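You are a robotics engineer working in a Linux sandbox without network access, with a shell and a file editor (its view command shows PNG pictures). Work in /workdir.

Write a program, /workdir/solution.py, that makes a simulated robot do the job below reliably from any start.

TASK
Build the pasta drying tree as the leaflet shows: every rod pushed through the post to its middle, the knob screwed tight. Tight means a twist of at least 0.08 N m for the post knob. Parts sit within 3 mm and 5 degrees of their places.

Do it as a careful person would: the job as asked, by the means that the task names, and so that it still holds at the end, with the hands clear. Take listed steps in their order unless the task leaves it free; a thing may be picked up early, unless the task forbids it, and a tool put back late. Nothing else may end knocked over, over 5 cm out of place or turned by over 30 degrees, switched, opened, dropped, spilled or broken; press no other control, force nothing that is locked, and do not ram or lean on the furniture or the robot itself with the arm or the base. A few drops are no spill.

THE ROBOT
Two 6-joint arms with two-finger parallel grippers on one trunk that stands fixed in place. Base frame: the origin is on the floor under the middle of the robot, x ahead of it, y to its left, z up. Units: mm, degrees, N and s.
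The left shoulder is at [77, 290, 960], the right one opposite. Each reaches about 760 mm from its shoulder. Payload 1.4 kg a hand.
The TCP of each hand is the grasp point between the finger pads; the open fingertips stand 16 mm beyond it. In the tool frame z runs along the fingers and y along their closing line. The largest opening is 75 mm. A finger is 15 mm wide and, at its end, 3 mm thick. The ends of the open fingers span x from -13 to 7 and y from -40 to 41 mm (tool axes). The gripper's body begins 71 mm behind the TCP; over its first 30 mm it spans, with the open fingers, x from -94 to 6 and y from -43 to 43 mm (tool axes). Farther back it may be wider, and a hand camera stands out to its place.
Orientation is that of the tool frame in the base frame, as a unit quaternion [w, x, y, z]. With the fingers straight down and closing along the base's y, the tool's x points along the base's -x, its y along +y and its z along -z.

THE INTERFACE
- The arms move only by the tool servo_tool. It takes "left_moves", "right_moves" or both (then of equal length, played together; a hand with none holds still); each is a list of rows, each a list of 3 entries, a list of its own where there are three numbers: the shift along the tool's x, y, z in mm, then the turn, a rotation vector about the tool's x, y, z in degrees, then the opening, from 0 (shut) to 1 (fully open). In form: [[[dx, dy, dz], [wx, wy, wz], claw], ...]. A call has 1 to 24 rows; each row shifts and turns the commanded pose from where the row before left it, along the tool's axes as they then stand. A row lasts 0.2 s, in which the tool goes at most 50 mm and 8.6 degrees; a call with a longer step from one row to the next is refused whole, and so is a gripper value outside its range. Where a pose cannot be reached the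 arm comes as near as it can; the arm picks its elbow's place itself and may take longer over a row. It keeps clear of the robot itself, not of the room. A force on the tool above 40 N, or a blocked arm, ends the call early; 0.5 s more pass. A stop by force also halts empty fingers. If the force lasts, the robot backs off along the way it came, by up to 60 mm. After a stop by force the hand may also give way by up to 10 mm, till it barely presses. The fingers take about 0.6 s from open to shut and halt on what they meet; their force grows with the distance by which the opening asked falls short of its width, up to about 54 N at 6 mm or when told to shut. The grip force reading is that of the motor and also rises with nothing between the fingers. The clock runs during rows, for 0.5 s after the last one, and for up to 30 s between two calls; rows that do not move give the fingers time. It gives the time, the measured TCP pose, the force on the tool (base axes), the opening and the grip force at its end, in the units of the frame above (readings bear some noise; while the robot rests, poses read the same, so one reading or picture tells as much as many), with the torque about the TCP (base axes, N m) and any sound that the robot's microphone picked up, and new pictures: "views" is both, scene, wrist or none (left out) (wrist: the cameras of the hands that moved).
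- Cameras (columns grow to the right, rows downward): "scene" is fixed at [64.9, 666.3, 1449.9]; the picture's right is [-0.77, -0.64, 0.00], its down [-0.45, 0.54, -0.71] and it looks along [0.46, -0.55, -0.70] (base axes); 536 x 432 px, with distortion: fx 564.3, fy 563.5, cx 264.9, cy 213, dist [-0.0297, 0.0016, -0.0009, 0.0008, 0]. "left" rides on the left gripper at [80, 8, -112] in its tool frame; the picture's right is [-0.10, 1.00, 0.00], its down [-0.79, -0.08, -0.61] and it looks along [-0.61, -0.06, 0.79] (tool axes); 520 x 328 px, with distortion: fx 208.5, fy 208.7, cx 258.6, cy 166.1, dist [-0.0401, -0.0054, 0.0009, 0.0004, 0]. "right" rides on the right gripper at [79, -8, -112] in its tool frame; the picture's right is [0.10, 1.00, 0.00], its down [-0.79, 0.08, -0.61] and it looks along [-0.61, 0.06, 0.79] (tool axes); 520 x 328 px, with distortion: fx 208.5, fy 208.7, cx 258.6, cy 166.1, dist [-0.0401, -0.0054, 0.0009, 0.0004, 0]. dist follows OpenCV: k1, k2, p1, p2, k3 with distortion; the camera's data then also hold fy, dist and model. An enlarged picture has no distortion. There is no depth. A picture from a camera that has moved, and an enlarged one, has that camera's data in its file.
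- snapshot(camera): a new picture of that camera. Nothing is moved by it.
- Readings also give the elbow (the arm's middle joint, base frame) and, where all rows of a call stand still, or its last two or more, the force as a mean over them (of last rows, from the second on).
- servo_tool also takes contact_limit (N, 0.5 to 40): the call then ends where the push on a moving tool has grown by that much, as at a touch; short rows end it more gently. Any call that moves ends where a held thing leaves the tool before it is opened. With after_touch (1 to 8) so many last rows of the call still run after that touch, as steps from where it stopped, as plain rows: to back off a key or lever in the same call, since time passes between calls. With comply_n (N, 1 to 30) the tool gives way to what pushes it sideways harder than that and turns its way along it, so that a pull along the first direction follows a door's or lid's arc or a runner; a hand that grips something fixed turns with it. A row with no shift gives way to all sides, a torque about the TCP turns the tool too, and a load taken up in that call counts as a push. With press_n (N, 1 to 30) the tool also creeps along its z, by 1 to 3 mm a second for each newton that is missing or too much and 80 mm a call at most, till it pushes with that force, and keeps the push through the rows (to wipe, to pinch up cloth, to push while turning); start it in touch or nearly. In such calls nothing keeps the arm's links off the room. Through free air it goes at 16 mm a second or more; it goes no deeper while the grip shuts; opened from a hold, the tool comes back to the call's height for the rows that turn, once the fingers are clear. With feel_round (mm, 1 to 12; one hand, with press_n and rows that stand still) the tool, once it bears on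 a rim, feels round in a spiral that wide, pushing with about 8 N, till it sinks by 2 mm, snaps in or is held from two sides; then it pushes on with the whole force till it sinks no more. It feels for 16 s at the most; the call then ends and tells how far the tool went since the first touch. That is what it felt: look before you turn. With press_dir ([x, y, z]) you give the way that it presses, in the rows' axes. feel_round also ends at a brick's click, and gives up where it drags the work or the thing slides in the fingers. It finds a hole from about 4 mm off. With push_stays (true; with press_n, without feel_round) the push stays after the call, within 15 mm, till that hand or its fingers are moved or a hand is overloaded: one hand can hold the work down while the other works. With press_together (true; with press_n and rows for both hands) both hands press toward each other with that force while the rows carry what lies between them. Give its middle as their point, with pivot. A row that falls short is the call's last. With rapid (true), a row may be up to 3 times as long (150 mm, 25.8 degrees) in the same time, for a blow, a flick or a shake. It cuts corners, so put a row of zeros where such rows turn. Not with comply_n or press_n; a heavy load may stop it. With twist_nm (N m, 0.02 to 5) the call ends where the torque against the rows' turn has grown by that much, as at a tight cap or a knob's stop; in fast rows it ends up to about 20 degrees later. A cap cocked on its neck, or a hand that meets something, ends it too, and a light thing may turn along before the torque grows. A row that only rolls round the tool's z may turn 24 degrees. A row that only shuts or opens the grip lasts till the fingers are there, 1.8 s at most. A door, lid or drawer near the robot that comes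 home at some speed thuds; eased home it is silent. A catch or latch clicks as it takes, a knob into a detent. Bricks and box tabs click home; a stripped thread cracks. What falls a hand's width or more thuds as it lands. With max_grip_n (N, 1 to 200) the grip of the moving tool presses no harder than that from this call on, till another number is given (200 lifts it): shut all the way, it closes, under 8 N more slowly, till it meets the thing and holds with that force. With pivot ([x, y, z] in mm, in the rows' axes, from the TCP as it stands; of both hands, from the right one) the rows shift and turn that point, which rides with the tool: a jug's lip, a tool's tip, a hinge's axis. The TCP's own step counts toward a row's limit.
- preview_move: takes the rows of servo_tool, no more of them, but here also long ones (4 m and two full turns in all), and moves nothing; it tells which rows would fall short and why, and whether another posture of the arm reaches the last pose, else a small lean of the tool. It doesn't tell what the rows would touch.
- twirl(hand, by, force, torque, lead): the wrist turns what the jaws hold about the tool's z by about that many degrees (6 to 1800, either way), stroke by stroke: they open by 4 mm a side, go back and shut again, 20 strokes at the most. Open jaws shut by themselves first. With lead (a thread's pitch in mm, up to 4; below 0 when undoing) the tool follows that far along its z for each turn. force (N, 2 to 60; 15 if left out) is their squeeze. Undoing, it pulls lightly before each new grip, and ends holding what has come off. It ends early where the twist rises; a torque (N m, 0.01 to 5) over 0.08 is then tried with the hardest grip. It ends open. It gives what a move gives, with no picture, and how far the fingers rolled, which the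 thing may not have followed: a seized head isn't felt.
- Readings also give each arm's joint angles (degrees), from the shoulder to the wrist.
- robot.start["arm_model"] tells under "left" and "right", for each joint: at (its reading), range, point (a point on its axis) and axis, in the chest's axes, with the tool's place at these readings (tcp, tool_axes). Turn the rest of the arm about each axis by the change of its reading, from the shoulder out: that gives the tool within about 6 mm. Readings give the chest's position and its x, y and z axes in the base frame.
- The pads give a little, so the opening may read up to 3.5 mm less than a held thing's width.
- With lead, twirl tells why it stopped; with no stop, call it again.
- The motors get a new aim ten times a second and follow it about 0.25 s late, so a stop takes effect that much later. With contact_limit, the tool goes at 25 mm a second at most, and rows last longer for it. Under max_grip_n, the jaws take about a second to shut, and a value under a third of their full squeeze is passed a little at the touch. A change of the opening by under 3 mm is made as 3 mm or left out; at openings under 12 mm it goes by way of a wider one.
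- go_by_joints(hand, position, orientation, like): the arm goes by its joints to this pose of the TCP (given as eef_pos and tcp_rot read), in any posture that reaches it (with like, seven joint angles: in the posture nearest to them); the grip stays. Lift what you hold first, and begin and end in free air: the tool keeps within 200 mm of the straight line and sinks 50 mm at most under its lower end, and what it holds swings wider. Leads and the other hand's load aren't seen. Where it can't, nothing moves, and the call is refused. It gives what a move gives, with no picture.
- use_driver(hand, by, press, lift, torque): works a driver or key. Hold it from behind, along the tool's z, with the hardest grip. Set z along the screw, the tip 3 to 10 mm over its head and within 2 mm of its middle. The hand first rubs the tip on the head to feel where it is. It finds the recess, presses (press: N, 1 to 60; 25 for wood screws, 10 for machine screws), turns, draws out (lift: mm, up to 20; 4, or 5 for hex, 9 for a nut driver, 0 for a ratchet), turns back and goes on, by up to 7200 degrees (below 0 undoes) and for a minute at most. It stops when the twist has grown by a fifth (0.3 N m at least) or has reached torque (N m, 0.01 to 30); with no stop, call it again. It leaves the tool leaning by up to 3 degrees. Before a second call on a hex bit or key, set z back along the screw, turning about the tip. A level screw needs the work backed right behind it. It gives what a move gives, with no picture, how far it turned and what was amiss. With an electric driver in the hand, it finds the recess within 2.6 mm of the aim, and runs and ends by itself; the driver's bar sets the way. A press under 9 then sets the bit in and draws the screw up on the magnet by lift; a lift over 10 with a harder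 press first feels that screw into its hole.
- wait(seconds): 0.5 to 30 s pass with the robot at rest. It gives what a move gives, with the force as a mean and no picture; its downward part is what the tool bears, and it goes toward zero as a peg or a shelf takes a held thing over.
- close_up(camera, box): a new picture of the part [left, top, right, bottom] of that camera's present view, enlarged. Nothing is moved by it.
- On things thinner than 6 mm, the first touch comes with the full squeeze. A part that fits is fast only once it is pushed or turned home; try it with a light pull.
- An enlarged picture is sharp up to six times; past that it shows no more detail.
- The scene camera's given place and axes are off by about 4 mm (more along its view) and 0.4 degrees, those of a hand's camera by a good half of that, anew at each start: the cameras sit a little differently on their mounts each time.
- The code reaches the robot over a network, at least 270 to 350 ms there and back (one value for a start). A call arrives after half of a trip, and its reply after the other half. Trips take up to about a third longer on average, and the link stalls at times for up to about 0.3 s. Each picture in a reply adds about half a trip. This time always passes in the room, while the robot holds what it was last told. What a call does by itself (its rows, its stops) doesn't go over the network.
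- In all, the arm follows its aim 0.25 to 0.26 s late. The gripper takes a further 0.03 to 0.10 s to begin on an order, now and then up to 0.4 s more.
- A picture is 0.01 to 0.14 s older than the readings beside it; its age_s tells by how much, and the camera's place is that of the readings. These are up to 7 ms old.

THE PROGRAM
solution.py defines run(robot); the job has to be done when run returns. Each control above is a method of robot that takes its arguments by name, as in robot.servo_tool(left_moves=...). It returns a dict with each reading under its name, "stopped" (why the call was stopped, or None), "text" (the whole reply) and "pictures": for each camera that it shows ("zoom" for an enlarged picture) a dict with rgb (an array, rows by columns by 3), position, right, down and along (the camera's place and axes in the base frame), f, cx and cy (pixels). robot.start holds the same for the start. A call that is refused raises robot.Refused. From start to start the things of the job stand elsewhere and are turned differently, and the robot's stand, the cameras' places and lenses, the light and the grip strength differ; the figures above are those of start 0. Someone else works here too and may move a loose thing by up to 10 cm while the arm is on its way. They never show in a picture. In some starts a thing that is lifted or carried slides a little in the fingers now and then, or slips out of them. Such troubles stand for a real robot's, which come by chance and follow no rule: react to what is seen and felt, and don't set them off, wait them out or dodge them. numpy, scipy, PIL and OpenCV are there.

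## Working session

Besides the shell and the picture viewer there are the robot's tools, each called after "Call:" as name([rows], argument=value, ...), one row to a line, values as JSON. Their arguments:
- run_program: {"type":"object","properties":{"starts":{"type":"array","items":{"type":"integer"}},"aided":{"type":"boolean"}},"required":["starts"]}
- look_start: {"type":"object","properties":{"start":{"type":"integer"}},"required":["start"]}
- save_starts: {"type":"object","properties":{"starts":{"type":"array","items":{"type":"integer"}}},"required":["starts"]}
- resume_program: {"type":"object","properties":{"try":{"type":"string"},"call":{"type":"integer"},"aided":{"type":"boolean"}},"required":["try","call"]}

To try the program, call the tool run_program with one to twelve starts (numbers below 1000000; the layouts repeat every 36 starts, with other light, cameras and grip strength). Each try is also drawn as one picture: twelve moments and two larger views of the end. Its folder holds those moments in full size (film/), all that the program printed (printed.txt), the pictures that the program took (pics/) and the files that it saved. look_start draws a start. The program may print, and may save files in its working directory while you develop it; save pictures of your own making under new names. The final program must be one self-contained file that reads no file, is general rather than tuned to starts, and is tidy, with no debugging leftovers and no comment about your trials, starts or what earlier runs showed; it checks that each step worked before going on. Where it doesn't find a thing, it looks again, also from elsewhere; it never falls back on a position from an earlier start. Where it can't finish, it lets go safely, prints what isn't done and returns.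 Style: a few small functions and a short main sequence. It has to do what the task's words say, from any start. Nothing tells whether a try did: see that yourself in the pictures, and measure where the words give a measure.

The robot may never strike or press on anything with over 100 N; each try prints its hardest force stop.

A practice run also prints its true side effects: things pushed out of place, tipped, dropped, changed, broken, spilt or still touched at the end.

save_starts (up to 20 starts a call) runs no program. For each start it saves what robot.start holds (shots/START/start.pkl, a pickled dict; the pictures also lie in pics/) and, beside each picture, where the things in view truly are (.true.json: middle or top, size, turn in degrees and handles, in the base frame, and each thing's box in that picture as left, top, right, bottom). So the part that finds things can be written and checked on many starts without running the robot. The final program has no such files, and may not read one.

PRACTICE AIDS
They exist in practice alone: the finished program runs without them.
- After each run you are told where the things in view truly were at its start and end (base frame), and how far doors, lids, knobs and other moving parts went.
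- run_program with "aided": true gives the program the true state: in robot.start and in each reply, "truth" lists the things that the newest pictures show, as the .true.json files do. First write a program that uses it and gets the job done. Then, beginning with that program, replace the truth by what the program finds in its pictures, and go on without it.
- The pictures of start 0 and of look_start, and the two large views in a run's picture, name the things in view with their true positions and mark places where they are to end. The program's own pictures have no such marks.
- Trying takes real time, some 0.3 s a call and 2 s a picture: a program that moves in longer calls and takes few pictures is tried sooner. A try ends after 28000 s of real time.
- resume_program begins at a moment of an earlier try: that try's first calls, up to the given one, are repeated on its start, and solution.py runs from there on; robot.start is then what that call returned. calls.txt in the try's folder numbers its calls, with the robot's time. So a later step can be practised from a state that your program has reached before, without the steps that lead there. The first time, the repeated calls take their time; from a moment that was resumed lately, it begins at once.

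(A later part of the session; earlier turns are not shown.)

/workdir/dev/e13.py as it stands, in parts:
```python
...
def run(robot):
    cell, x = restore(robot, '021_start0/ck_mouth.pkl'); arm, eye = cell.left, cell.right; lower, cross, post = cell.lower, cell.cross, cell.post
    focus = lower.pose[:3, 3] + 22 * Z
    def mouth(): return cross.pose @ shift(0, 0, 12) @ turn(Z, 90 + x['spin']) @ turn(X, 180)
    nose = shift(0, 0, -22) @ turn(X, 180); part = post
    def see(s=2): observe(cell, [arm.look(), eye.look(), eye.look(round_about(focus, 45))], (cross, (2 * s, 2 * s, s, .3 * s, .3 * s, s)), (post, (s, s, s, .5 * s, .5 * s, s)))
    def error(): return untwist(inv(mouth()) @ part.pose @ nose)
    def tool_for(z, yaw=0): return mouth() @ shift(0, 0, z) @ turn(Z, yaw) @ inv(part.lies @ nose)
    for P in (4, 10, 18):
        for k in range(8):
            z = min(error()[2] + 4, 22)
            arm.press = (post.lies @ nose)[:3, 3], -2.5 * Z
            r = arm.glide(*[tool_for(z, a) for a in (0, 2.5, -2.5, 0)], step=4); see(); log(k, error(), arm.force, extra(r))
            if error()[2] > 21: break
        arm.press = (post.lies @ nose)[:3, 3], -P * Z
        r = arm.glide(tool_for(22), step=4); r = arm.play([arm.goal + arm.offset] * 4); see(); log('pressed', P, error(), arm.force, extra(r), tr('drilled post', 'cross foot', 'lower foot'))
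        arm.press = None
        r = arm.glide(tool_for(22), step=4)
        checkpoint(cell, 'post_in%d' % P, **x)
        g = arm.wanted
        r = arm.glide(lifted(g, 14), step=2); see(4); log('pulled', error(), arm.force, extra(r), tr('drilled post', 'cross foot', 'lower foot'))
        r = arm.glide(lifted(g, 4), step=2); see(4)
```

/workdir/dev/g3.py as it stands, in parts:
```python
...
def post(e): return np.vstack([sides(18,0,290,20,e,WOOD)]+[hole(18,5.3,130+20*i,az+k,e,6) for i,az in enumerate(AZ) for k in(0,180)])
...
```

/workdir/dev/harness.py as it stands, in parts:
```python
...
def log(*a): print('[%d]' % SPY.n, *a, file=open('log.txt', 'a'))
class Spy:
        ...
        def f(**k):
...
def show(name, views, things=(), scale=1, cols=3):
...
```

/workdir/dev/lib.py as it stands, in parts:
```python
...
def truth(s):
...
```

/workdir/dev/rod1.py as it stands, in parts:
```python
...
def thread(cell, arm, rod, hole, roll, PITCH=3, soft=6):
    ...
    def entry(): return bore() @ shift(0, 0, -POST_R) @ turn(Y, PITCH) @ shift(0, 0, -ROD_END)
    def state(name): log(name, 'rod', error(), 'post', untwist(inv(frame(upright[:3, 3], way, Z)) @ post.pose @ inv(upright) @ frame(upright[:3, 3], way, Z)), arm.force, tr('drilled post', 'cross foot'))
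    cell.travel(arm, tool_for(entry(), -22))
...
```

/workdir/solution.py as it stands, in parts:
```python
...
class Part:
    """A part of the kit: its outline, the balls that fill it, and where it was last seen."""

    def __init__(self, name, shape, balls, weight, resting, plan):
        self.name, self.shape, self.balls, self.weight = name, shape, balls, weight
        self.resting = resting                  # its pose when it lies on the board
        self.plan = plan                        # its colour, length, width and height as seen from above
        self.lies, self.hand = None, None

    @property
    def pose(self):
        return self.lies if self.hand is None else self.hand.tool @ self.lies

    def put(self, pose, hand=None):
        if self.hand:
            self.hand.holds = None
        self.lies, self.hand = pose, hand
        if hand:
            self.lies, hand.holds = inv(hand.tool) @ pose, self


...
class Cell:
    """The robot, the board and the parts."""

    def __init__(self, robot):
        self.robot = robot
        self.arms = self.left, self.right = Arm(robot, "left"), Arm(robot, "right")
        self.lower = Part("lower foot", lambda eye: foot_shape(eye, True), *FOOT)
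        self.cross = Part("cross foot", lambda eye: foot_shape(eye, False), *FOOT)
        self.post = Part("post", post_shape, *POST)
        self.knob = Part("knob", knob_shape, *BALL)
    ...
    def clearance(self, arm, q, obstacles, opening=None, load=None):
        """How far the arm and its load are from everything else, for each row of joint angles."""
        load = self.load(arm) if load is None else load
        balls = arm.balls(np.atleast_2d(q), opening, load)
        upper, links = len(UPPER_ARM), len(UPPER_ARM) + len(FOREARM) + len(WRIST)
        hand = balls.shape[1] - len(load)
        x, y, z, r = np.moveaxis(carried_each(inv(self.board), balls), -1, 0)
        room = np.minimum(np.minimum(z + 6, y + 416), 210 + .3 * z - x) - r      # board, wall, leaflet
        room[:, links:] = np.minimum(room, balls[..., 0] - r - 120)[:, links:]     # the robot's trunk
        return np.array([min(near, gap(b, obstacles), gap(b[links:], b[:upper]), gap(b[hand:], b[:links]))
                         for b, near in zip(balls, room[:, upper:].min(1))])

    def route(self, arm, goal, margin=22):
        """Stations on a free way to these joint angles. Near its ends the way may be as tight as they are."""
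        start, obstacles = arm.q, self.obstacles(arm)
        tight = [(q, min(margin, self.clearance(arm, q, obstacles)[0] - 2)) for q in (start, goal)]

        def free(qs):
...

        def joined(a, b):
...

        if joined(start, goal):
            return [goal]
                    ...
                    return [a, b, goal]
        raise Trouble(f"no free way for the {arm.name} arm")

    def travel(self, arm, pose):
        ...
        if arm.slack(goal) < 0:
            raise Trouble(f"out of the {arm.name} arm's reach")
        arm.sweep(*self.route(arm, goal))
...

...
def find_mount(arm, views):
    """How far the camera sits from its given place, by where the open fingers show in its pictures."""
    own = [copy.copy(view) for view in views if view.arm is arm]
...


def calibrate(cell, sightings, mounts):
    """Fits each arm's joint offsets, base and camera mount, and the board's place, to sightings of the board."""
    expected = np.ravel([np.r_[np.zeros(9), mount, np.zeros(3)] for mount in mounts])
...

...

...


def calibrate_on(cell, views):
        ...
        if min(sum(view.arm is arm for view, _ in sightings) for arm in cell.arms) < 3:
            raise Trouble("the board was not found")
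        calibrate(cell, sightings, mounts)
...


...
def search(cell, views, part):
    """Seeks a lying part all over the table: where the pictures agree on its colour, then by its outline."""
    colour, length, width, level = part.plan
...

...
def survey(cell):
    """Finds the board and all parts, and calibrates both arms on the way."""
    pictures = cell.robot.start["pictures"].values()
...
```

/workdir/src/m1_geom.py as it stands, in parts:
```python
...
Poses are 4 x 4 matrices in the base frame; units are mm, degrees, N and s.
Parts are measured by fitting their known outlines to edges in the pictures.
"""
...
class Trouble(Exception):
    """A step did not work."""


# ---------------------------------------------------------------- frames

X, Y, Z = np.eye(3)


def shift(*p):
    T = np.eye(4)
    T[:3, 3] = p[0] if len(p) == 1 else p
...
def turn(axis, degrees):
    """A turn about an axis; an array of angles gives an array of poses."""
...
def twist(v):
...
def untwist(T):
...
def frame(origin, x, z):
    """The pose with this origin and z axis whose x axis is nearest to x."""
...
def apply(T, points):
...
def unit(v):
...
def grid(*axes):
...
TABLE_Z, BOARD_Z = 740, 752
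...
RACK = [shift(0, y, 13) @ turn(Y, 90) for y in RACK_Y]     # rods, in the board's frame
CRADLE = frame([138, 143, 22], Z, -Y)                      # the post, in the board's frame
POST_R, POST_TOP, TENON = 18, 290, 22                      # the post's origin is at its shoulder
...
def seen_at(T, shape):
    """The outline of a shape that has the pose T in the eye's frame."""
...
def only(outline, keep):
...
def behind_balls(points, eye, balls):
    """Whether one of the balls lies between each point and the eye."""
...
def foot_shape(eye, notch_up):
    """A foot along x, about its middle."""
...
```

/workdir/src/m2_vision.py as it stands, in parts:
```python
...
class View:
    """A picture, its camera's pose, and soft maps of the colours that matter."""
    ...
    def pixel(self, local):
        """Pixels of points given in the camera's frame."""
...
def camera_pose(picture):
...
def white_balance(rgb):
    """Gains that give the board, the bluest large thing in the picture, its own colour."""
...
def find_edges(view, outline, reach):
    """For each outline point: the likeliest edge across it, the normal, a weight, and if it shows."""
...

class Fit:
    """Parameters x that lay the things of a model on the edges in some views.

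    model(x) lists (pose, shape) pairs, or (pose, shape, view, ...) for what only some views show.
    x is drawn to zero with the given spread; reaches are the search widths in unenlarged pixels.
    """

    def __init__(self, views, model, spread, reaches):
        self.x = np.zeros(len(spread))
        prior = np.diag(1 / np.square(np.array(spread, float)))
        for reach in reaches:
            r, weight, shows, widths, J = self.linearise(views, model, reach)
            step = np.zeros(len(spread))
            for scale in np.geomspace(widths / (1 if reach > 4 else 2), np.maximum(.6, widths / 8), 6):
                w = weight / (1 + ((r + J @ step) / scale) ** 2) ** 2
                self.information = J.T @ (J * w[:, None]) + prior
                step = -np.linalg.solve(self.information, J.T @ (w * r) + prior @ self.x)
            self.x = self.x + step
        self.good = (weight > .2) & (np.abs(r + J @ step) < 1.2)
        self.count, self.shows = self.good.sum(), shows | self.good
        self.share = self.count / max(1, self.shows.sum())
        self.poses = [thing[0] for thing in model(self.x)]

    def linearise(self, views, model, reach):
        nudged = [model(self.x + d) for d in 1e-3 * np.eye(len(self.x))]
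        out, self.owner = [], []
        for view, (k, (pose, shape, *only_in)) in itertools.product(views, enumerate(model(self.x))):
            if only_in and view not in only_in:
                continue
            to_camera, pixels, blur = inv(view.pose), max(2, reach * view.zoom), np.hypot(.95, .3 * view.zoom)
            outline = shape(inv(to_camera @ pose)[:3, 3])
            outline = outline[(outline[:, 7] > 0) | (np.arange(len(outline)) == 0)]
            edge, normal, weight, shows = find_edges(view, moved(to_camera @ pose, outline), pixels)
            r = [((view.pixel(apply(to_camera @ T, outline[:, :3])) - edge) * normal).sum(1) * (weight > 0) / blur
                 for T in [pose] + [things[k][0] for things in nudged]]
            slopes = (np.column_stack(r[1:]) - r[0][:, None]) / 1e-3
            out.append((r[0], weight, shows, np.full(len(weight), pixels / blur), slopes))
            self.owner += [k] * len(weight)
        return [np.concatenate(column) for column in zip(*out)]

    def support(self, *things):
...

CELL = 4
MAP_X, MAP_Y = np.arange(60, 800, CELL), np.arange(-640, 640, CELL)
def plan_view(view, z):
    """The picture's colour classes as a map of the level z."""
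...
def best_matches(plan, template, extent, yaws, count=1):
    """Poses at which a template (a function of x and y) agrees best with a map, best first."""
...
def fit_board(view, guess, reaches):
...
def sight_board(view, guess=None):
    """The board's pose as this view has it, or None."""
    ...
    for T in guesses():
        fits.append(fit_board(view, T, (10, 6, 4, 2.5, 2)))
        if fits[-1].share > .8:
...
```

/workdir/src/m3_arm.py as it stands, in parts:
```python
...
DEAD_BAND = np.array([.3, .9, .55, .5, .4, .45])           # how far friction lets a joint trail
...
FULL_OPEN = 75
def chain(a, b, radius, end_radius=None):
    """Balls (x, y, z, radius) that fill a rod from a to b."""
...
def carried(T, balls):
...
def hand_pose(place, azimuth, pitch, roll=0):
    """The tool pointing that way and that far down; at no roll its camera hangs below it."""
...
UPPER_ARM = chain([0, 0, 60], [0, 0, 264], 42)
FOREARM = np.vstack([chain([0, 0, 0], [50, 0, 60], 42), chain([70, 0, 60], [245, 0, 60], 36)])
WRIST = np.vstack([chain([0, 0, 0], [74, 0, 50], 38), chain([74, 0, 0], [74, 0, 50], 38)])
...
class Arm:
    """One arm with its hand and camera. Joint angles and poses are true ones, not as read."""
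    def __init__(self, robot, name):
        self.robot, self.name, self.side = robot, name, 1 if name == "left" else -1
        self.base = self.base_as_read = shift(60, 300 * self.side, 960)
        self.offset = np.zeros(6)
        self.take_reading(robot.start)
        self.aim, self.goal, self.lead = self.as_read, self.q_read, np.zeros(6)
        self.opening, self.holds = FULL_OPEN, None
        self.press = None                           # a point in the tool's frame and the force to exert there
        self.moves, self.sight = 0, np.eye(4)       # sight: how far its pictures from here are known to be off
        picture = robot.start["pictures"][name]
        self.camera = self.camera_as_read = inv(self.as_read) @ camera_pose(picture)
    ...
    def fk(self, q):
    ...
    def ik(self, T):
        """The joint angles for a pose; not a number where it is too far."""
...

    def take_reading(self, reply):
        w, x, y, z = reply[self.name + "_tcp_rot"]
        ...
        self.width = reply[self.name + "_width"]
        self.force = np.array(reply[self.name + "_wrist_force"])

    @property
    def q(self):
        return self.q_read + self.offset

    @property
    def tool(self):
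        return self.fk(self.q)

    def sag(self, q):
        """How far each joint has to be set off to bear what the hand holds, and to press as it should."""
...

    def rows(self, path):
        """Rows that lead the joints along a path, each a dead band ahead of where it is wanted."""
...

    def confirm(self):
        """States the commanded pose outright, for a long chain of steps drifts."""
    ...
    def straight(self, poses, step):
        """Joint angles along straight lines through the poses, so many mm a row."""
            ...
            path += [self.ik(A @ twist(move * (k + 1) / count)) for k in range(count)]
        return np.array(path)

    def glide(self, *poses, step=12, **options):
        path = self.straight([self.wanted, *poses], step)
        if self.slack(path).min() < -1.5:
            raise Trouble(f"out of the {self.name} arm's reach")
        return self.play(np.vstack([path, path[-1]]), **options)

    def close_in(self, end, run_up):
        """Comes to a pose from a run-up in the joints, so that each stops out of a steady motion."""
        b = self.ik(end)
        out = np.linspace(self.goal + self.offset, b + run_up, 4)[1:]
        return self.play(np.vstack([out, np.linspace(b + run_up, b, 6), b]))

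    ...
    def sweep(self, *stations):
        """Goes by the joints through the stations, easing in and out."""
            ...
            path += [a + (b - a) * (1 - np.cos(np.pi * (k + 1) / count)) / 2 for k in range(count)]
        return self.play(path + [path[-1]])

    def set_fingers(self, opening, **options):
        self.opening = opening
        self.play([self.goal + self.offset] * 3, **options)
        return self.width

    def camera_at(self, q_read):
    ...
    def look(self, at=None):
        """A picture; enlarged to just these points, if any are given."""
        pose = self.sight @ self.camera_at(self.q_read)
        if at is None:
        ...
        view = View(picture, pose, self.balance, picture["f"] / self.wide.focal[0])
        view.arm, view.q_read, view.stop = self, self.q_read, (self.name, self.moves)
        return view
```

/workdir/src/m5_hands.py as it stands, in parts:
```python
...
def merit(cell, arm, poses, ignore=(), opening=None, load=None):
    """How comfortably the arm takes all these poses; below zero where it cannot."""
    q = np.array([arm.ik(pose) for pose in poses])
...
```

```bash
cd /workdir; mkdir -p old; cp src/* old/; python3 - <<'E'
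s=open('src/m2_vision.py').read()
a=s.index('class Fit:'); b=s.index('CELL = 4')
s=s[:a]+'''class Fit:
    """Parameters x that lay the things of a model on the edges in some views.

    model(x) lists (pose, shape) pairs, or (pose, shape, view, ...) for what only some views show.
    x is drawn to zero with the given spread; reaches say how far edges are sought in each round.
    """

    def __init__(self, views, model, spread, reaches):
        self.x = np.zeros(len(spread))
        prior = np.diag(1 / np.square(np.maximum(spread, 1e-3)))
        for reach in reaches:
            r, weight, shows, widths, J, self.owner = self.linearise(views, model, reach)
            step = np.zeros(len(spread))
            for scale in np.geomspace(widths / (1 if reach > 3 else 2), np.maximum(.6, widths / 8), 6):
                w = weight / (1 + ((r + J @ step) / scale) ** 2) ** 2
                self.information = J.T @ (J * w[:, None]) + prior
                step = -np.linalg.solve(self.information, J.T @ (w * r) + prior @ self.x)
            self.x = self.x + step
        self.good = (weight > .2) & (np.abs(r + J @ step) < 1.2)
        self.count, self.shows = self.good.sum(), shows | self.good
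        self.share = self.count / max(1, self.shows.sum())
        self.score = self.count - .3 * self.shows.sum()
        self.poses = [thing[0] for thing in model(self.x)]

    def linearise(self, views, model, reach):
        nudged = [model(self.x + d) for d in 1e-3 * np.eye(len(self.x))]
        out = []
        for view, (k, (pose, shape, *only_in)) in itertools.product(views, enumerate(model(self.x))):
            if only_in and view not in only_in:
                continue
            poses = inv(view.pose) @ np.array([pose] + [things[k][0] for things in nudged])
            outline = seen_at(poses[0], shape)
            keep = (outline[:, 7] > 0) & (outline[:, 2] > 20) & view.shows(view.pixel(outline[:, :3]))
            outline = outline[keep] if keep.any() else outline[:1]
            pixels = np.clip(reach * view.focal[0] / np.median(outline[:, 2]), 2, 50)
            edge, normal, weight, shows = find_edges(view, outline, pixels)
            steps, blur = poses @ inv(poses[0]), np.hypot(.95, .3 * view.zoom)
            uv = view.pixel(outline[:, :3] @ steps[:, :3, :3].transpose(0, 2, 1) + steps[:, None, :3, 3])
            r = ((uv - edge) * normal).sum(-1) * (weight > 0) / blur
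            ones = np.ones(len(weight), int)
            out.append((r[0], weight, shows, ones * pixels / blur, (r[1:] - r[0]).T / 1e-3, ones * k))
        return [np.concatenate(column) for column in zip(*out)]

    def support(self, *things):
        """How many edge points of these things were found, and how many are in view."""
        mine = np.isin(self.owner, things)
        return self.good[mine].sum(), self.shows[mine].sum()


'''+s[b:]
s=s.replace("fit_board(view, T, (10, 6, 4, 2.5, 2))","fit_board(view, T, (16, 10, 6, 4, 2))")
open('src/m2_vision.py','w').write(s)

s=open('src/m3_arm.py').read()
s=s.replace('''        self.base = self.base_as_read = shift(60, 300 * self.side, 960)
''','''        self.base_as_read = shift(60, 300 * self.side, 960)
        self.base = self.usual_base = self.base_as_read     # pictures shift the base to suit the present posture
        self.doubt = 1                                      # of that shift: 1 after a long move, near 0 after a look
''')
s=s.replace('''        self.opening, self.holds = FULL_OPEN, None
        self.press = None                           # a point in the tool's frame and the force to exert there
        self.moves, self.sight = 0, np.eye(4)       # sight: how far its pictures from here are known to be off
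''','''        self.rows, self.opening, self.holds, self.partner = [], FULL_OPEN, None, None
        self.press = None                                   # a point in the tool's frame and the force to exert there
        self.way_out = None                                 # a free pose that it can go straight back to
''')
s=s.replace('''        self.force = np.array(reply[self.name + "_wrist_force"])
''','''        self.force = np.array(reply[self.name + "_wrist_force"]) #dev
''')
a=s.index('    def rows(self, path):'); b=s.index('    def confirm(self):')
s=s[:a]+'''    def plan(self, path):
        """Adds rows that lead the joints along a path, each a dead band ahead of where it is wanted."""
        for q in np.asarray(path) - self.offset:
            self.lead = np.clip(self.lead + 6 * (q - self.goal), -DEAD_BAND, DEAD_BAND)
            aim = self.base_as_read @ inv(self.base) @ self.fk(q + self.lead + self.sag(q + self.offset))
            step = untwist(inv(self.aim) @ aim)
            count = int(max(norm(step[:3]) / 48, norm(step[3:]) / 8.3)) + 1
            for left in range(count, 0, -1):
                step = untwist(inv(self.aim) @ aim) / left
                self.rows.append([step[:3].tolist(), step[3:].tolist(), self.opening / FULL_OPEN])
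                self.aim = self.aim @ twist(step)
            self.doubt = min(1, self.doubt + np.abs(q - self.goal).max() / 60)
            self.goal = q

    def play(self, path, **options):
        self.plan(path)
        rows, self.rows, self.doubt = self.rows, [], max(self.doubt, .3)
        for first in range(0, len(rows), 24):
            reply = self.robot.servo_tool(**{self.name + "_moves": rows[first:first + 24]}, **options)
            self.take_reading(reply)
            self.partner.take_reading(reply)
            if reply["stopped"]:
                self.aim, self.goal, self.lead = self.as_read, self.q_read, np.zeros(6)
                self.confirm()
                raise Trouble(f"the {self.name} arm was stopped: {reply['stopped']}")

'''+s[b:]
a=s.index('    def glide(self'); b=s.index('    def close_in(')
s=s[:a]+'''    def glide(self, *poses, step=12, **options):
        path = self.straight([self.wanted, *poses], step)
        self.play(np.vstack([path, path[-1]]), **options)

    def settle(self, pose, tolerance):
        """Makes up for what friction kept the tool short of a pose."""
        for _ in range(3):
            if norm((pose - self.tool)[:3, 3]) > tolerance:
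                self.glide(shift((pose - self.tool)[:3, 3] * .8) @ self.wanted)

'''+s[b:]
s=s.replace('''        return np.array(path)

    def glide''','''        if self.slack(np.array(path)).min() < -1.5:
            raise Trouble(f"out of the {self.name} arm's reach")
        return np.array(path)

    def glide''')
s=s.replace("        return self.play(np.vstack([out,","        self.play(np.vstack([out,").replace("        return self.play(path + [path[-1]])","        self.play(path + [path[-1]])")
s=s.replace('''        self.opening = opening
        self.play([self.goal + self.offset] * 3, **options)
        return self.width
''','''        """Opens or shuts the fingers with the joints at ease, so that none of them jumps."""
        self.opening, self.goal, self.lead = opening, self.q_read, np.zeros(6)
        self.play([self.q] * 2, **options)
''')
s=s.replace("pose = self.sight @ self.camera_at(self.q_read)","pose = self.camera_at(self.q_read)")
s=s.replace("view.arm, view.q_read, view.stop = self, self.q_read, (self.name, self.moves)","view.arm, view.q_read = self, self.q_read")
open('src/m3_arm.py','w').write(s)
E
rm src/m4_cell.py src/m5_hands.py src/m6_fit.py
cat > src/m4_cell.py <<'E'


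# ---------------------------------------------------------------- the work place

class Part:
    """A part of the kit: its outline, the balls that fill it, and where it was last seen."""

    def __init__(self, name, shape, balls, weight, width, resting, plan):
        self.name, self.shape, self.balls, self.weight = name, shape, balls, weight
        self.width = width                      # between the fingers
        self.resting = resting                  # its pose when it lies on the board
        self.plan = plan                        # its colour, length, width and height as seen from above
        self.lies, self.on = None, None         # its pose on what bears it: a hand, another part or nothing

    @property
    def pose(self):
        return frame_of(self.on) @ self.lies

    def put(self, pose, on=None):
        if isinstance(self.on, Arm):
            self.on.holds = None
        if isinstance(on, Arm):
            on.holds = self
        self.lies, self.on = None if pose is None else inv(frame_of(on)) @ pose, on


def frame_of(thing):
    return np.eye(4) if thing is None else thing.tool if isinstance(thing, Arm) else thing.pose


FOOT = (np.vstack([chain([-100, y, 0], [100, y, 0], 14) for y in (-10, 10)]),
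        1.5, 44, shift(0, 0, 12), (1, 220, 44, 18))
POST = (np.vstack([grid([0], [0], np.arange(12, POST_TOP, 12), [POST_R + 1]), grid((-4, 4), [0], (-14, -4), [9])]),
        2.1, 36, frame([-134, 0, 18], Z, X), (1, 312, 36, 20))
ROD = chain([0, 0, -136], [0, 0, 136], 6), .15, 10, frame([0, 0, 9], -Z, X), (2, 280, 10, 10)
BALL = np.array([[0, 0, 8, 14], [0, 0, 24, 18.]]), .15, 33, np.eye(4), (1, 30, 30, 22)
NOTHING = np.zeros((0, 4))
TRAVEL = np.array([1, 1, 1, .6, .6, .5])        # how much each joint counts toward a way's length


def gap(a, b):
    return (cdist(a[:, :3], b[:, :3]) - a[:, 3:] - b[:, 3]).min(initial=999)


class Cell:
    """The robot, the board and the parts."""

    def __init__(self, robot):
        self.robot = robot
        self.arms = self.left, self.right = Arm(robot, "left"), Arm(robot, "right")
        self.left.partner, self.right.partner = self.right, self.left
        self.lower = Part("lower foot", lambda eye: foot_shape(eye, True), *FOOT)
        self.cross = Part("cross foot", lambda eye: foot_shape(eye, False), *FOOT)
        self.post = Part("post", post_shape, *POST)
        self.knob = Part("knob", knob_shape, *BALL)
        self.rods = [Part("rod", rod_shape, *ROD) for _ in RACK]
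        self.parts = [self.lower, self.cross, self.post, self.knob] + self.rods
        self.board, self.site = None, None      # site: where the tree is to stand
        self.random = np.random.default_rng(0)

    def things(self, *ignore):
        """The balls of all parts that are in no hand."""
        return np.vstack([NOTHING] + [carried(p.pose, p.balls) for p in self.parts
                                      if p.lies is not None and not isinstance(p.on, Arm) and p not in ignore])

    def clearance(self, arm, q, obstacles, opening=None, load=NOTHING):
        """How far the arm and its load are from everything else, for each row of joint angles."""
        balls = arm.balls(np.atleast_2d(q), opening, load)
        upper, links = len(UPPER_ARM), len(UPPER_ARM) + len(FOREARM) + len(WRIST)
        hand = balls.shape[1] - len(load)
        (x, y, z), r = np.moveaxis(apply(inv(self.board), balls[..., :3]), -1, 0), balls[..., 3]
        board, wall, side_table, leaflet = z + 6, y + 416, np.maximum(480 - y, z - 220), 210 + .3 * z - x
        room = np.min([board, wall, side_table, leaflet], 0) - r
        room[:, links:] = np.minimum(room, balls[..., 0] - r - 120)[:, links:]     # the robot's trunk
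        return np.array([min(near, gap(b, obstacles), gap(b[links:], b[:upper]), gap(b[hand:], b[:links]))
                         for b, near in zip(balls, room[:, upper:].min(1))])

    def route(self, arm, goal, margin=22):
        """Stations on a free way to these joint angles. Near its ends the way may be as tight as they are."""
        start, obstacles = arm.q, np.vstack([self.things(), arm.partner.bulk()])

        def room(q):
            return self.clearance(arm, q, obstacles, load=arm.load)

        def free(qs):
            need = np.minimum(margin, np.min([c + .6 * np.abs(qs - q).max(1) for q, c in tight], 0))
            return all((room(qs[k::4]) >= need[k::4]).all() for k in range(min(4, len(qs))))

        def joined(a, b):
            return free(np.linspace(a, b, int(norm((a - b) * TRAVEL) / 2) + 4))

        tight = [(q, min(margin, room(q)[0] - 2)) for q in (start, goal)]
        if joined(start, goal):
            return [goal]
        out, home = [], []
        for spread in (8, 18, 30, 45, 45):
            vias = start + self.random.random((60, 1)) * (goal - start) + self.random.normal(0, spread, (60, 6))
            vias = sorted((v for v in vias if arm.slack(v) > 3 and free(v[None])),
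                          key=lambda v: norm((v - start) * TRAVEL) + norm((v - goal) * TRAVEL))
            for via in vias:
                leaves, arrives = joined(start, via), joined(via, goal)
                if leaves and arrives:
                    return [via, goal]
                out += [via] * leaves
                home += [via] * arrives
            for a, b in itertools.product(out[-6:], home[-6:]):
                if joined(a, b):
                    return [a, b, goal]
        raise Trouble(f"no free way for the {arm.name} arm")

    def travel(self, arm, pose):
        """Takes the tool to a pose round all obstacles."""
        arm.base, arm.way_out = arm.usual_base, None
        goal = arm.ik(pose)
        if arm.slack(goal) < 0 or self.clearance(arm, goal, self.things())[0] < -4:
            raise Trouble(f"out of the {arm.name} arm's reach")
        arm.sweep(*self.route(arm, goal))
        arm.confirm()
        arm.way_out, arm.doubt = pose, 1

    def park(self, arm):
        pose = hand_pose([240, 270 * arm.side, 1000], -15 * arm.side, 90)
        if norm(untwist(inv(pose) @ arm.tool)) > 25:
            self.travel(arm, pose)
        arm.way_out = None

    def merit(self, arm, poses, obstacles, opening, load=NOTHING):
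        """How comfortably the arm takes all these poses; below zero where it cannot."""
        q = np.array([arm.ik(pose) for pose in poses])
        slack = arm.slack(q).min()
        if slack < 2:
            return -99
        room = self.clearance(arm, q, obstacles, opening, load).min()
        return min(slack - 3, 2 * room + 4, 8 + min(slack, 25) / 2 + min(room, 12))


# ---------------------------------------------------------------- the first look round

SURVEY = [(290, 270, 1000, 0, 90, 0), (360, 170, 980, -100, 90, 40), (380, 120, 890, -40, 50, 100),
          (330, 220, 890, -60, 50, -40), (400, 100, 890, -10, 60, 0),
          (390, 40, 910, -40, 90, -70), (350, 90, 920, -80, 100, -60), (270, 80, 960, 10, 50, 110)]


def find_mount(arm, views):
    """How far the camera sits from its given place, by where the open fingers show in its pictures."""
    own = [copy.copy(view) for view in views if view.arm is arm]
    for view in own:
        view.pose = arm.camera_as_read
    fit = Fit(own, lambda x: [(inv(shift(x)), fingers_shape)], [3, 3, 3], (6, 3.5, 2, 1))
    return fit.x if fit.share > .7 else np.zeros(3)


def calibrate(cell, sightings, mounts):
    """Fits each arm's joint offsets, base and camera mount, and the board's place, to sightings of the board."""
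    expected = np.ravel([np.r_[np.zeros(9), mount, np.zeros(3)] for mount in mounts])
    spread = np.array([.7, .7, .7, 3, 3, 3, 15, 15, 4, .5, .5, 1, .3, .3, .3] * 2)
    usual = [arm.ik(hand_pose([380, 250 * arm.side, 800], 0, 90)) for arm in cell.arms]
    terms = []
    for view, fit in sightings:
        seen = inv(view.pose) @ fit.poses[0]
        wobble = np.array([untwist(inv(seen) @ twist(d) @ seen) for d in np.diag([.7, .7, .7, .15, .15, .15])])
        terms.append((view, inv(seen), np.linalg.cholesky(inv(2 * inv(fit.information) + wobble.T @ wobble))))

    def misfit(x):
        astray = []
        for arm, own, q in zip(cell.arms, x[:30].reshape(2, 15), usual):
            arm.offset, arm.camera = own[:6], twist(own[9:]) @ arm.camera_as_read
            arm.base = arm.usual_base = shift(own[6:9]) @ arm.base_as_read
            astray += list((arm.fk(q + arm.offset) - arm.fk(q))[:3, 3] + own[6:9])
        cell.board = shift(x[30], x[31], BOARD_Z) @ turn(Z, x[32])
        errors = np.array([untwist(unseen @ inv(view.arm.camera_at(view.q_read)) @ cell.board) @ weight
                           for view, unseen, weight in terms])
        errors /= (1 + (errors ** 2).sum(1, keepdims=True) / 30) ** .35
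        return np.r_[errors.ravel(), (x[:30] - expected) / spread, np.array(astray) / 3]

    misfit(least_squares(misfit, np.r_[expected, cell.board[:2, 3], 0], x_scale="jac", max_nfev=30).x)


def calibrate_on(cell, views):
    mounts = [find_mount(arm, views) for arm in cell.arms]
    sightings = [(view, sight_board(view, cell.board)) for view in views]
    for reaches in ((9, 4.5, 2), (4.5, 2, 2), None):
        sightings = [(view, fit) for view, fit in sightings if fit and fit.share > .5]
        log('sightings', [(v.arm.name[0], round(float(f.share), 2)) for v, f in sightings]) #dev
        if min(sum(view.arm is arm for view, _ in sightings) for arm in cell.arms) < 3:
            raise Trouble("the board was not found")
        calibrate(cell, sightings, mounts)
        for view in views:
            view.pose = view.arm.camera_at(view.q_read)
        if reaches:
            sightings = [(view, fit_board(view, cell.board, reaches)) for view in views]


def look_round(cell, stops):
    """Pictures of the board from several sides, by both hands."""
    views = []
    for arm in cell.arms:
        cell.park(arm.partner)
        for x, y, z, azimuth, pitch, roll in stops:
            pose = hand_pose([x, y * arm.side, z], azimuth * arm.side, pitch, roll * arm.side)
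            with contextlib.suppress(Trouble):
                if cell.post.lies is None or cell.merit(arm, [pose], cell.things(), FULL_OPEN) > 18:
                    cell.travel(arm, pose)
                    views.append(arm.look())
    cell.park(cell.right)
    return views


def fit_part(part, views, guess, spread, reaches):
    return Fit(views, lambda x: [(guess @ twist(x), part.shape)], spread, reaches)


def attitudes(cell, part):
    """The ways in which a part may lie at a place where it shows from above."""
    if part is cell.post:
        return [turn(Z, end) @ part.resting @ turn(Z, spin) for end, spin in grid((0, 180), (0, 45, 90, 135))]
    if part is cell.knob:
        return [part.resting] + [shift(0, 0, 17) @ turn(Z, a) @ turn(Y, 78) @ shift(0, 0, -20) for a in range(0, 360, 45)]
    return [part.resting @ turn(X, tilt) for tilt in (0, 22, -22)]


def search(cell, views, part):
    """Seeks a lying part all over the table: where the pictures agree on its colour, then by its outline."""
    colour, length, width, level = part.plan
    plans = np.array([plan_view(view, BOARD_Z + level) for view in views])
    plan = (plans[..., colour].sum(0) / (plans.sum((0, 3)) + .5)) ** 2
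    cells, known = grid(MAP_X, MAP_Y, [BOARD_Z]), cell.things(part)
    known = known[known[:, 2] < BOARD_Z + 50]
    x, y, _ = apply(inv(cell.board), cells).T
    free = ((cdist(cells[:, :2], known[:, :2]) - known[:, 3]).min(1) > 0) & (x > -290) & (x < 185) & (np.abs(y) < 470)

    def template(x, y):
        outside = np.maximum(np.abs(x) - length / 2, np.abs(y) - width / 2)
        return ((outside < 0) - .6 * ((outside > 3) & (outside < 12)))[:, None]

    yaws = np.arange(-90, 90, 4) if length > width else [0]
    places = best_matches((plan * free.reshape(plan.shape))[..., None], template, 4 * int(length / 8 + 5), yaws, 3)
    fits = []
    for place, attitude in ((p, a) for a in attitudes(cell, part) for p in places):
        if all(fit.share < .7 for fit in fits) or len(fits) < len(places):
            guess = shift(BOARD_Z * Z) @ place @ attitude
            fits.append(fit_part(part, views, guess, [8, 8, 8, 8, 4, 4], (9, 6, 4, 2)))
    return max(fits, key=lambda fit: fit.share * (fit.count > 30))


def find(cell, parts, views=()):
    """Finds lying parts, and looks again from more sides while some are missing."""
    views, parts = list(views), list(parts)
    for part in parts:
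        part.put(None)
    for stops in ([], SURVEY[:4], SURVEY[4:], [np.add(stop, [-30, 60, 40, 0, 0, 0]) for stop in SURVEY]):
        views += look_round(cell, stops) if stops else []
        while parts and views:
            fit, part = max(((search(cell, views, part), part) for part in parts), key=lambda o: o[0].share)
            log('search', part.name, untwist(fit.poses[0]), fit.count, round(fit.share, 2), truth(part)) #dev
            if fit.share < .45:
                break
            part.put(fit.poses[0])
            parts.remove(part)
        if not parts:
            return
    raise Trouble(f"the {parts[0].name} was not found")


def survey(cell):
    """Finds the board and all parts, and calibrates both arms on the way."""
    pictures = cell.robot.start["pictures"].values()
    first = [sight_board(View(p, camera_pose(p), white_balance(p["rgb"]))) for p in pictures]
    places = [fit.poses[0][:2, 3] for fit in first if fit]
    cell.board = shift(*(np.median(places, 0) if places else (400, 0)), BOARD_Z)
    views = look_round(cell, SURVEY)
    calibrate_on(cell, views)
    cell.post.put(cell.board @ CRADLE)
    for rod, place in zip(cell.rods, RACK):
        rod.put(cell.board @ place)
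    find(cell, [cell.lower, cell.cross, cell.knob], views)
E
python3 - <<'E'
s=open('/workdir/src/m3_arm.py').read()
s=s.replace('''    def take_reading(''','''    @property
    def load(self):
        return carried(self.holds.lies, self.holds.balls) if self.holds else np.zeros((0, 4))

    def bulk(self):
        return self.balls(self.q, load=self.load)

    def take_reading(''')
open('/workdir/src/m3_arm.py','w').write(s)
E
cat > src/m5_see.py <<'E'


# ---------------------------------------------------------------- keeping track of parts

ARM_DOUBT = np.array([2.5, 2.5, 2.5, .5, .5, .5])


def freedom(thing):
    """The frame in which an arm or a part may be off, by how much as a rule, and by how much after a mishap."""
    if isinstance(thing, Arm):
        return thing.tool, thing.doubt * ARM_DOUBT, thing.doubt * ARM_DOUBT * 1.5
    if isinstance(thing.on, Arm):
        return np.eye(4), (1.5, .6, 1.5, 1.2, 1.5, .8), (6, .5, 6, 3, 6, 1)
    if thing.on:
        return thing.lies, (.3, .3, 3, .6, .6, 0), (0, 0, 12, 0, 0, 0)
    return shift(thing.lies[:3, 3]), (2.5, 2.5, .8, .6, .6, 2), (14, 14, 1, 1.5, 1.5, 6)


def displaced(thing, state, v):
    pivot = freedom(thing)[0]
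    return pivot @ twist(v) @ inv(pivot) @ state


def unhidden(cell, part):
    """A part's outline without what the other parts hide."""
    others = [p for p in cell.parts if p is not part and p.lies is not None and p.pose[2, 3] > part.pose[2, 3] - 40]
    balls = np.vstack([NOTHING] + [carried(inv(part.pose) @ p.pose, p.balls) for p in others])
    balls = balls[cdist(balls[:, :3], part.balls[:, :3]).min(1) < 160]

    def shape(eye):
        outline = part.shape(eye)
        outline = outline[outline[:, 7] > 0]
        return only(outline, ~behind_balls(outline[:, :3], eye, balls))
    return shape


def fit_state(views, start, shapes, reaches):
    """Fits the poses of some arms and parts to the views; start has each one's pose on what bears it."""
    arms, pivots = [thing for thing in start if isinstance(thing, Arm)], [freedom(thing)[0] for thing in start]
    chains = [(pivot, inv(pivot) @ state) for pivot, state in zip(pivots, start.values())]
    fixed = {part.on: frame_of(part.on) for part in shapes}
    as_taken = [(arm, arm.tool, [view for view in views if view.arm is arm]) for arm in arms]

    def state(x):
        return {thing: a @ twist(v) @ b for thing, (a, b), v in zip(start, chains, x.reshape(-1, 6))}

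    def model(x):
        poses = state(x)
        for part in shapes:
            poses[part] = poses.get(part.on, fixed[part.on]) @ poses[part]
        return [(tool @ inv(poses[arm]) @ poses[part], shapes[part], *own)
                for arm, tool, own in as_taken for part in shapes]

    fit = Fit(views, model, np.ravel([freedom(thing)[1] for thing in start]), reaches)
    fit.state, fit.pairs = state(fit.x), list(itertools.product(arms, shapes))
    fit.things = model(fit.x) #dev
    return fit


def weak(fit):
    """The arms and parts whose outlines lie badly on the pictures."""
    supports = [fit.support(k) for k in range(len(fit.pairs))]
    return [thing for pair, (found, shown) in zip(fit.pairs, supports) if found < .6 * shown - 2 for thing in pair]


def observe(cell, views, *parts, guesses=()):
    """Measures parts (bearers first) and the arms that took the views; guesses are other places for the parts."""
    shapes = {part: unhidden(cell, part) for part in parts}
    start = {**{view.arm: view.arm.tool for view in views}, **{part: part.lies for part in parts}}
    wide, coarse = [view for view in views if view.zoom < 1.01], (7, 4, 2)
    fits = [fit_state(wide, {**start, **guess}, shapes, coarse) for guess in [{}, *guesses]]
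    best = max(fits, key=lambda fit: fit.score)
    scores = [int(f.score) for f in fits] #dev
    for _ in range(24):
        if suspects := weak(best):
            thing = suspects[cell.random.integers(len(suspects))]
            guess = {thing: displaced(thing, start[thing], cell.random.normal(0, freedom(thing)[2]))}
            fit = fit_state(wide, {**best.state, **guess}, shapes, coarse)
            best = fit if fit.score > best.score + 4 else best
            scores.append(int(fit.score)) #dev
    fit = fit_state(views, best.state, shapes, (2.5, 1.5, .8))
    noted(views, fit, start, scores) #dev
    for part in parts:
        found, shown = fit.support(*[k for k, pair in enumerate(fit.pairs) if pair[1] is part])
        if found < max(12, .42 * shown):
            raise Missing(part)
    for thing, pose in fit.state.items():
        if isinstance(thing, Arm):
            thing.base, thing.doubt = pose @ inv(thing.tool) @ thing.base, .03
        else:
            thing.lies = pose


def viewpoints(cell, eye, marks, wanted, keep_out):
    """Poses from which a hand's camera sees the marks from about one of the wanted directions, best first."""
    options, wanted, focus = [], unit(np.array(wanted, float)), marks.mean(0)
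    hiding = eye.partner.bulk()
    for _ in range(1500):
        ideal = wanted[cell.random.integers(len(wanted))]
        way, far = unit(ideal + cell.random.normal(0, .3, 3)), cell.random.uniform(125, 260)
        camera = (frame(focus + far * way, cell.random.normal(size=3), -way)
                  @ turn(Y, cell.random.uniform(-28, 28)) @ turn(X, -20))
        q = eye.ik(camera @ inv(eye.camera))
        if eye.slack(q) > 4:
            hidden = behind_balls(marks, camera[:3, 3], hiding).mean()
            options.append((6 * norm(way - ideal) + 6 * hidden + far / 50 + norm((q - eye.q) * TRAVEL) / 150, q))
    obstacles = np.vstack([cell.things(), hiding, keep_out])
    for _, q in sorted(options, key=lambda option: option[0]):
        if cell.clearance(eye, q, obstacles)[0] > 22:
            yield eye.fk(q)


def watch(cell, eye, marks, wanted, keep_out):
    for pose in itertools.islice(viewpoints(cell, eye, marks, wanted, keep_out), 5):
        with contextlib.suppress(Trouble):
            return cell.travel(eye, pose)
    raise Trouble(f"the {eye.name} hand finds no place to look from")


def round_about(point, size):
    return point + size * np.vstack([np.eye(3), -np.eye(3)])
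E
python3 - <<'E'
s=open('/workdir/src/m1_geom.py').read()
s=s.replace('''    """A step did not work."""
''','''    """A step did not work."""


class Missing(Trouble):
    """A part is not where it was last seen."""

    def __init__(self, part):
        super().__init__(f"the {part.name} is not where it was")
        self.part = part
''')
open('/workdir/src/m1_geom.py','w').write(s)
E
```

```text
(no output)
```

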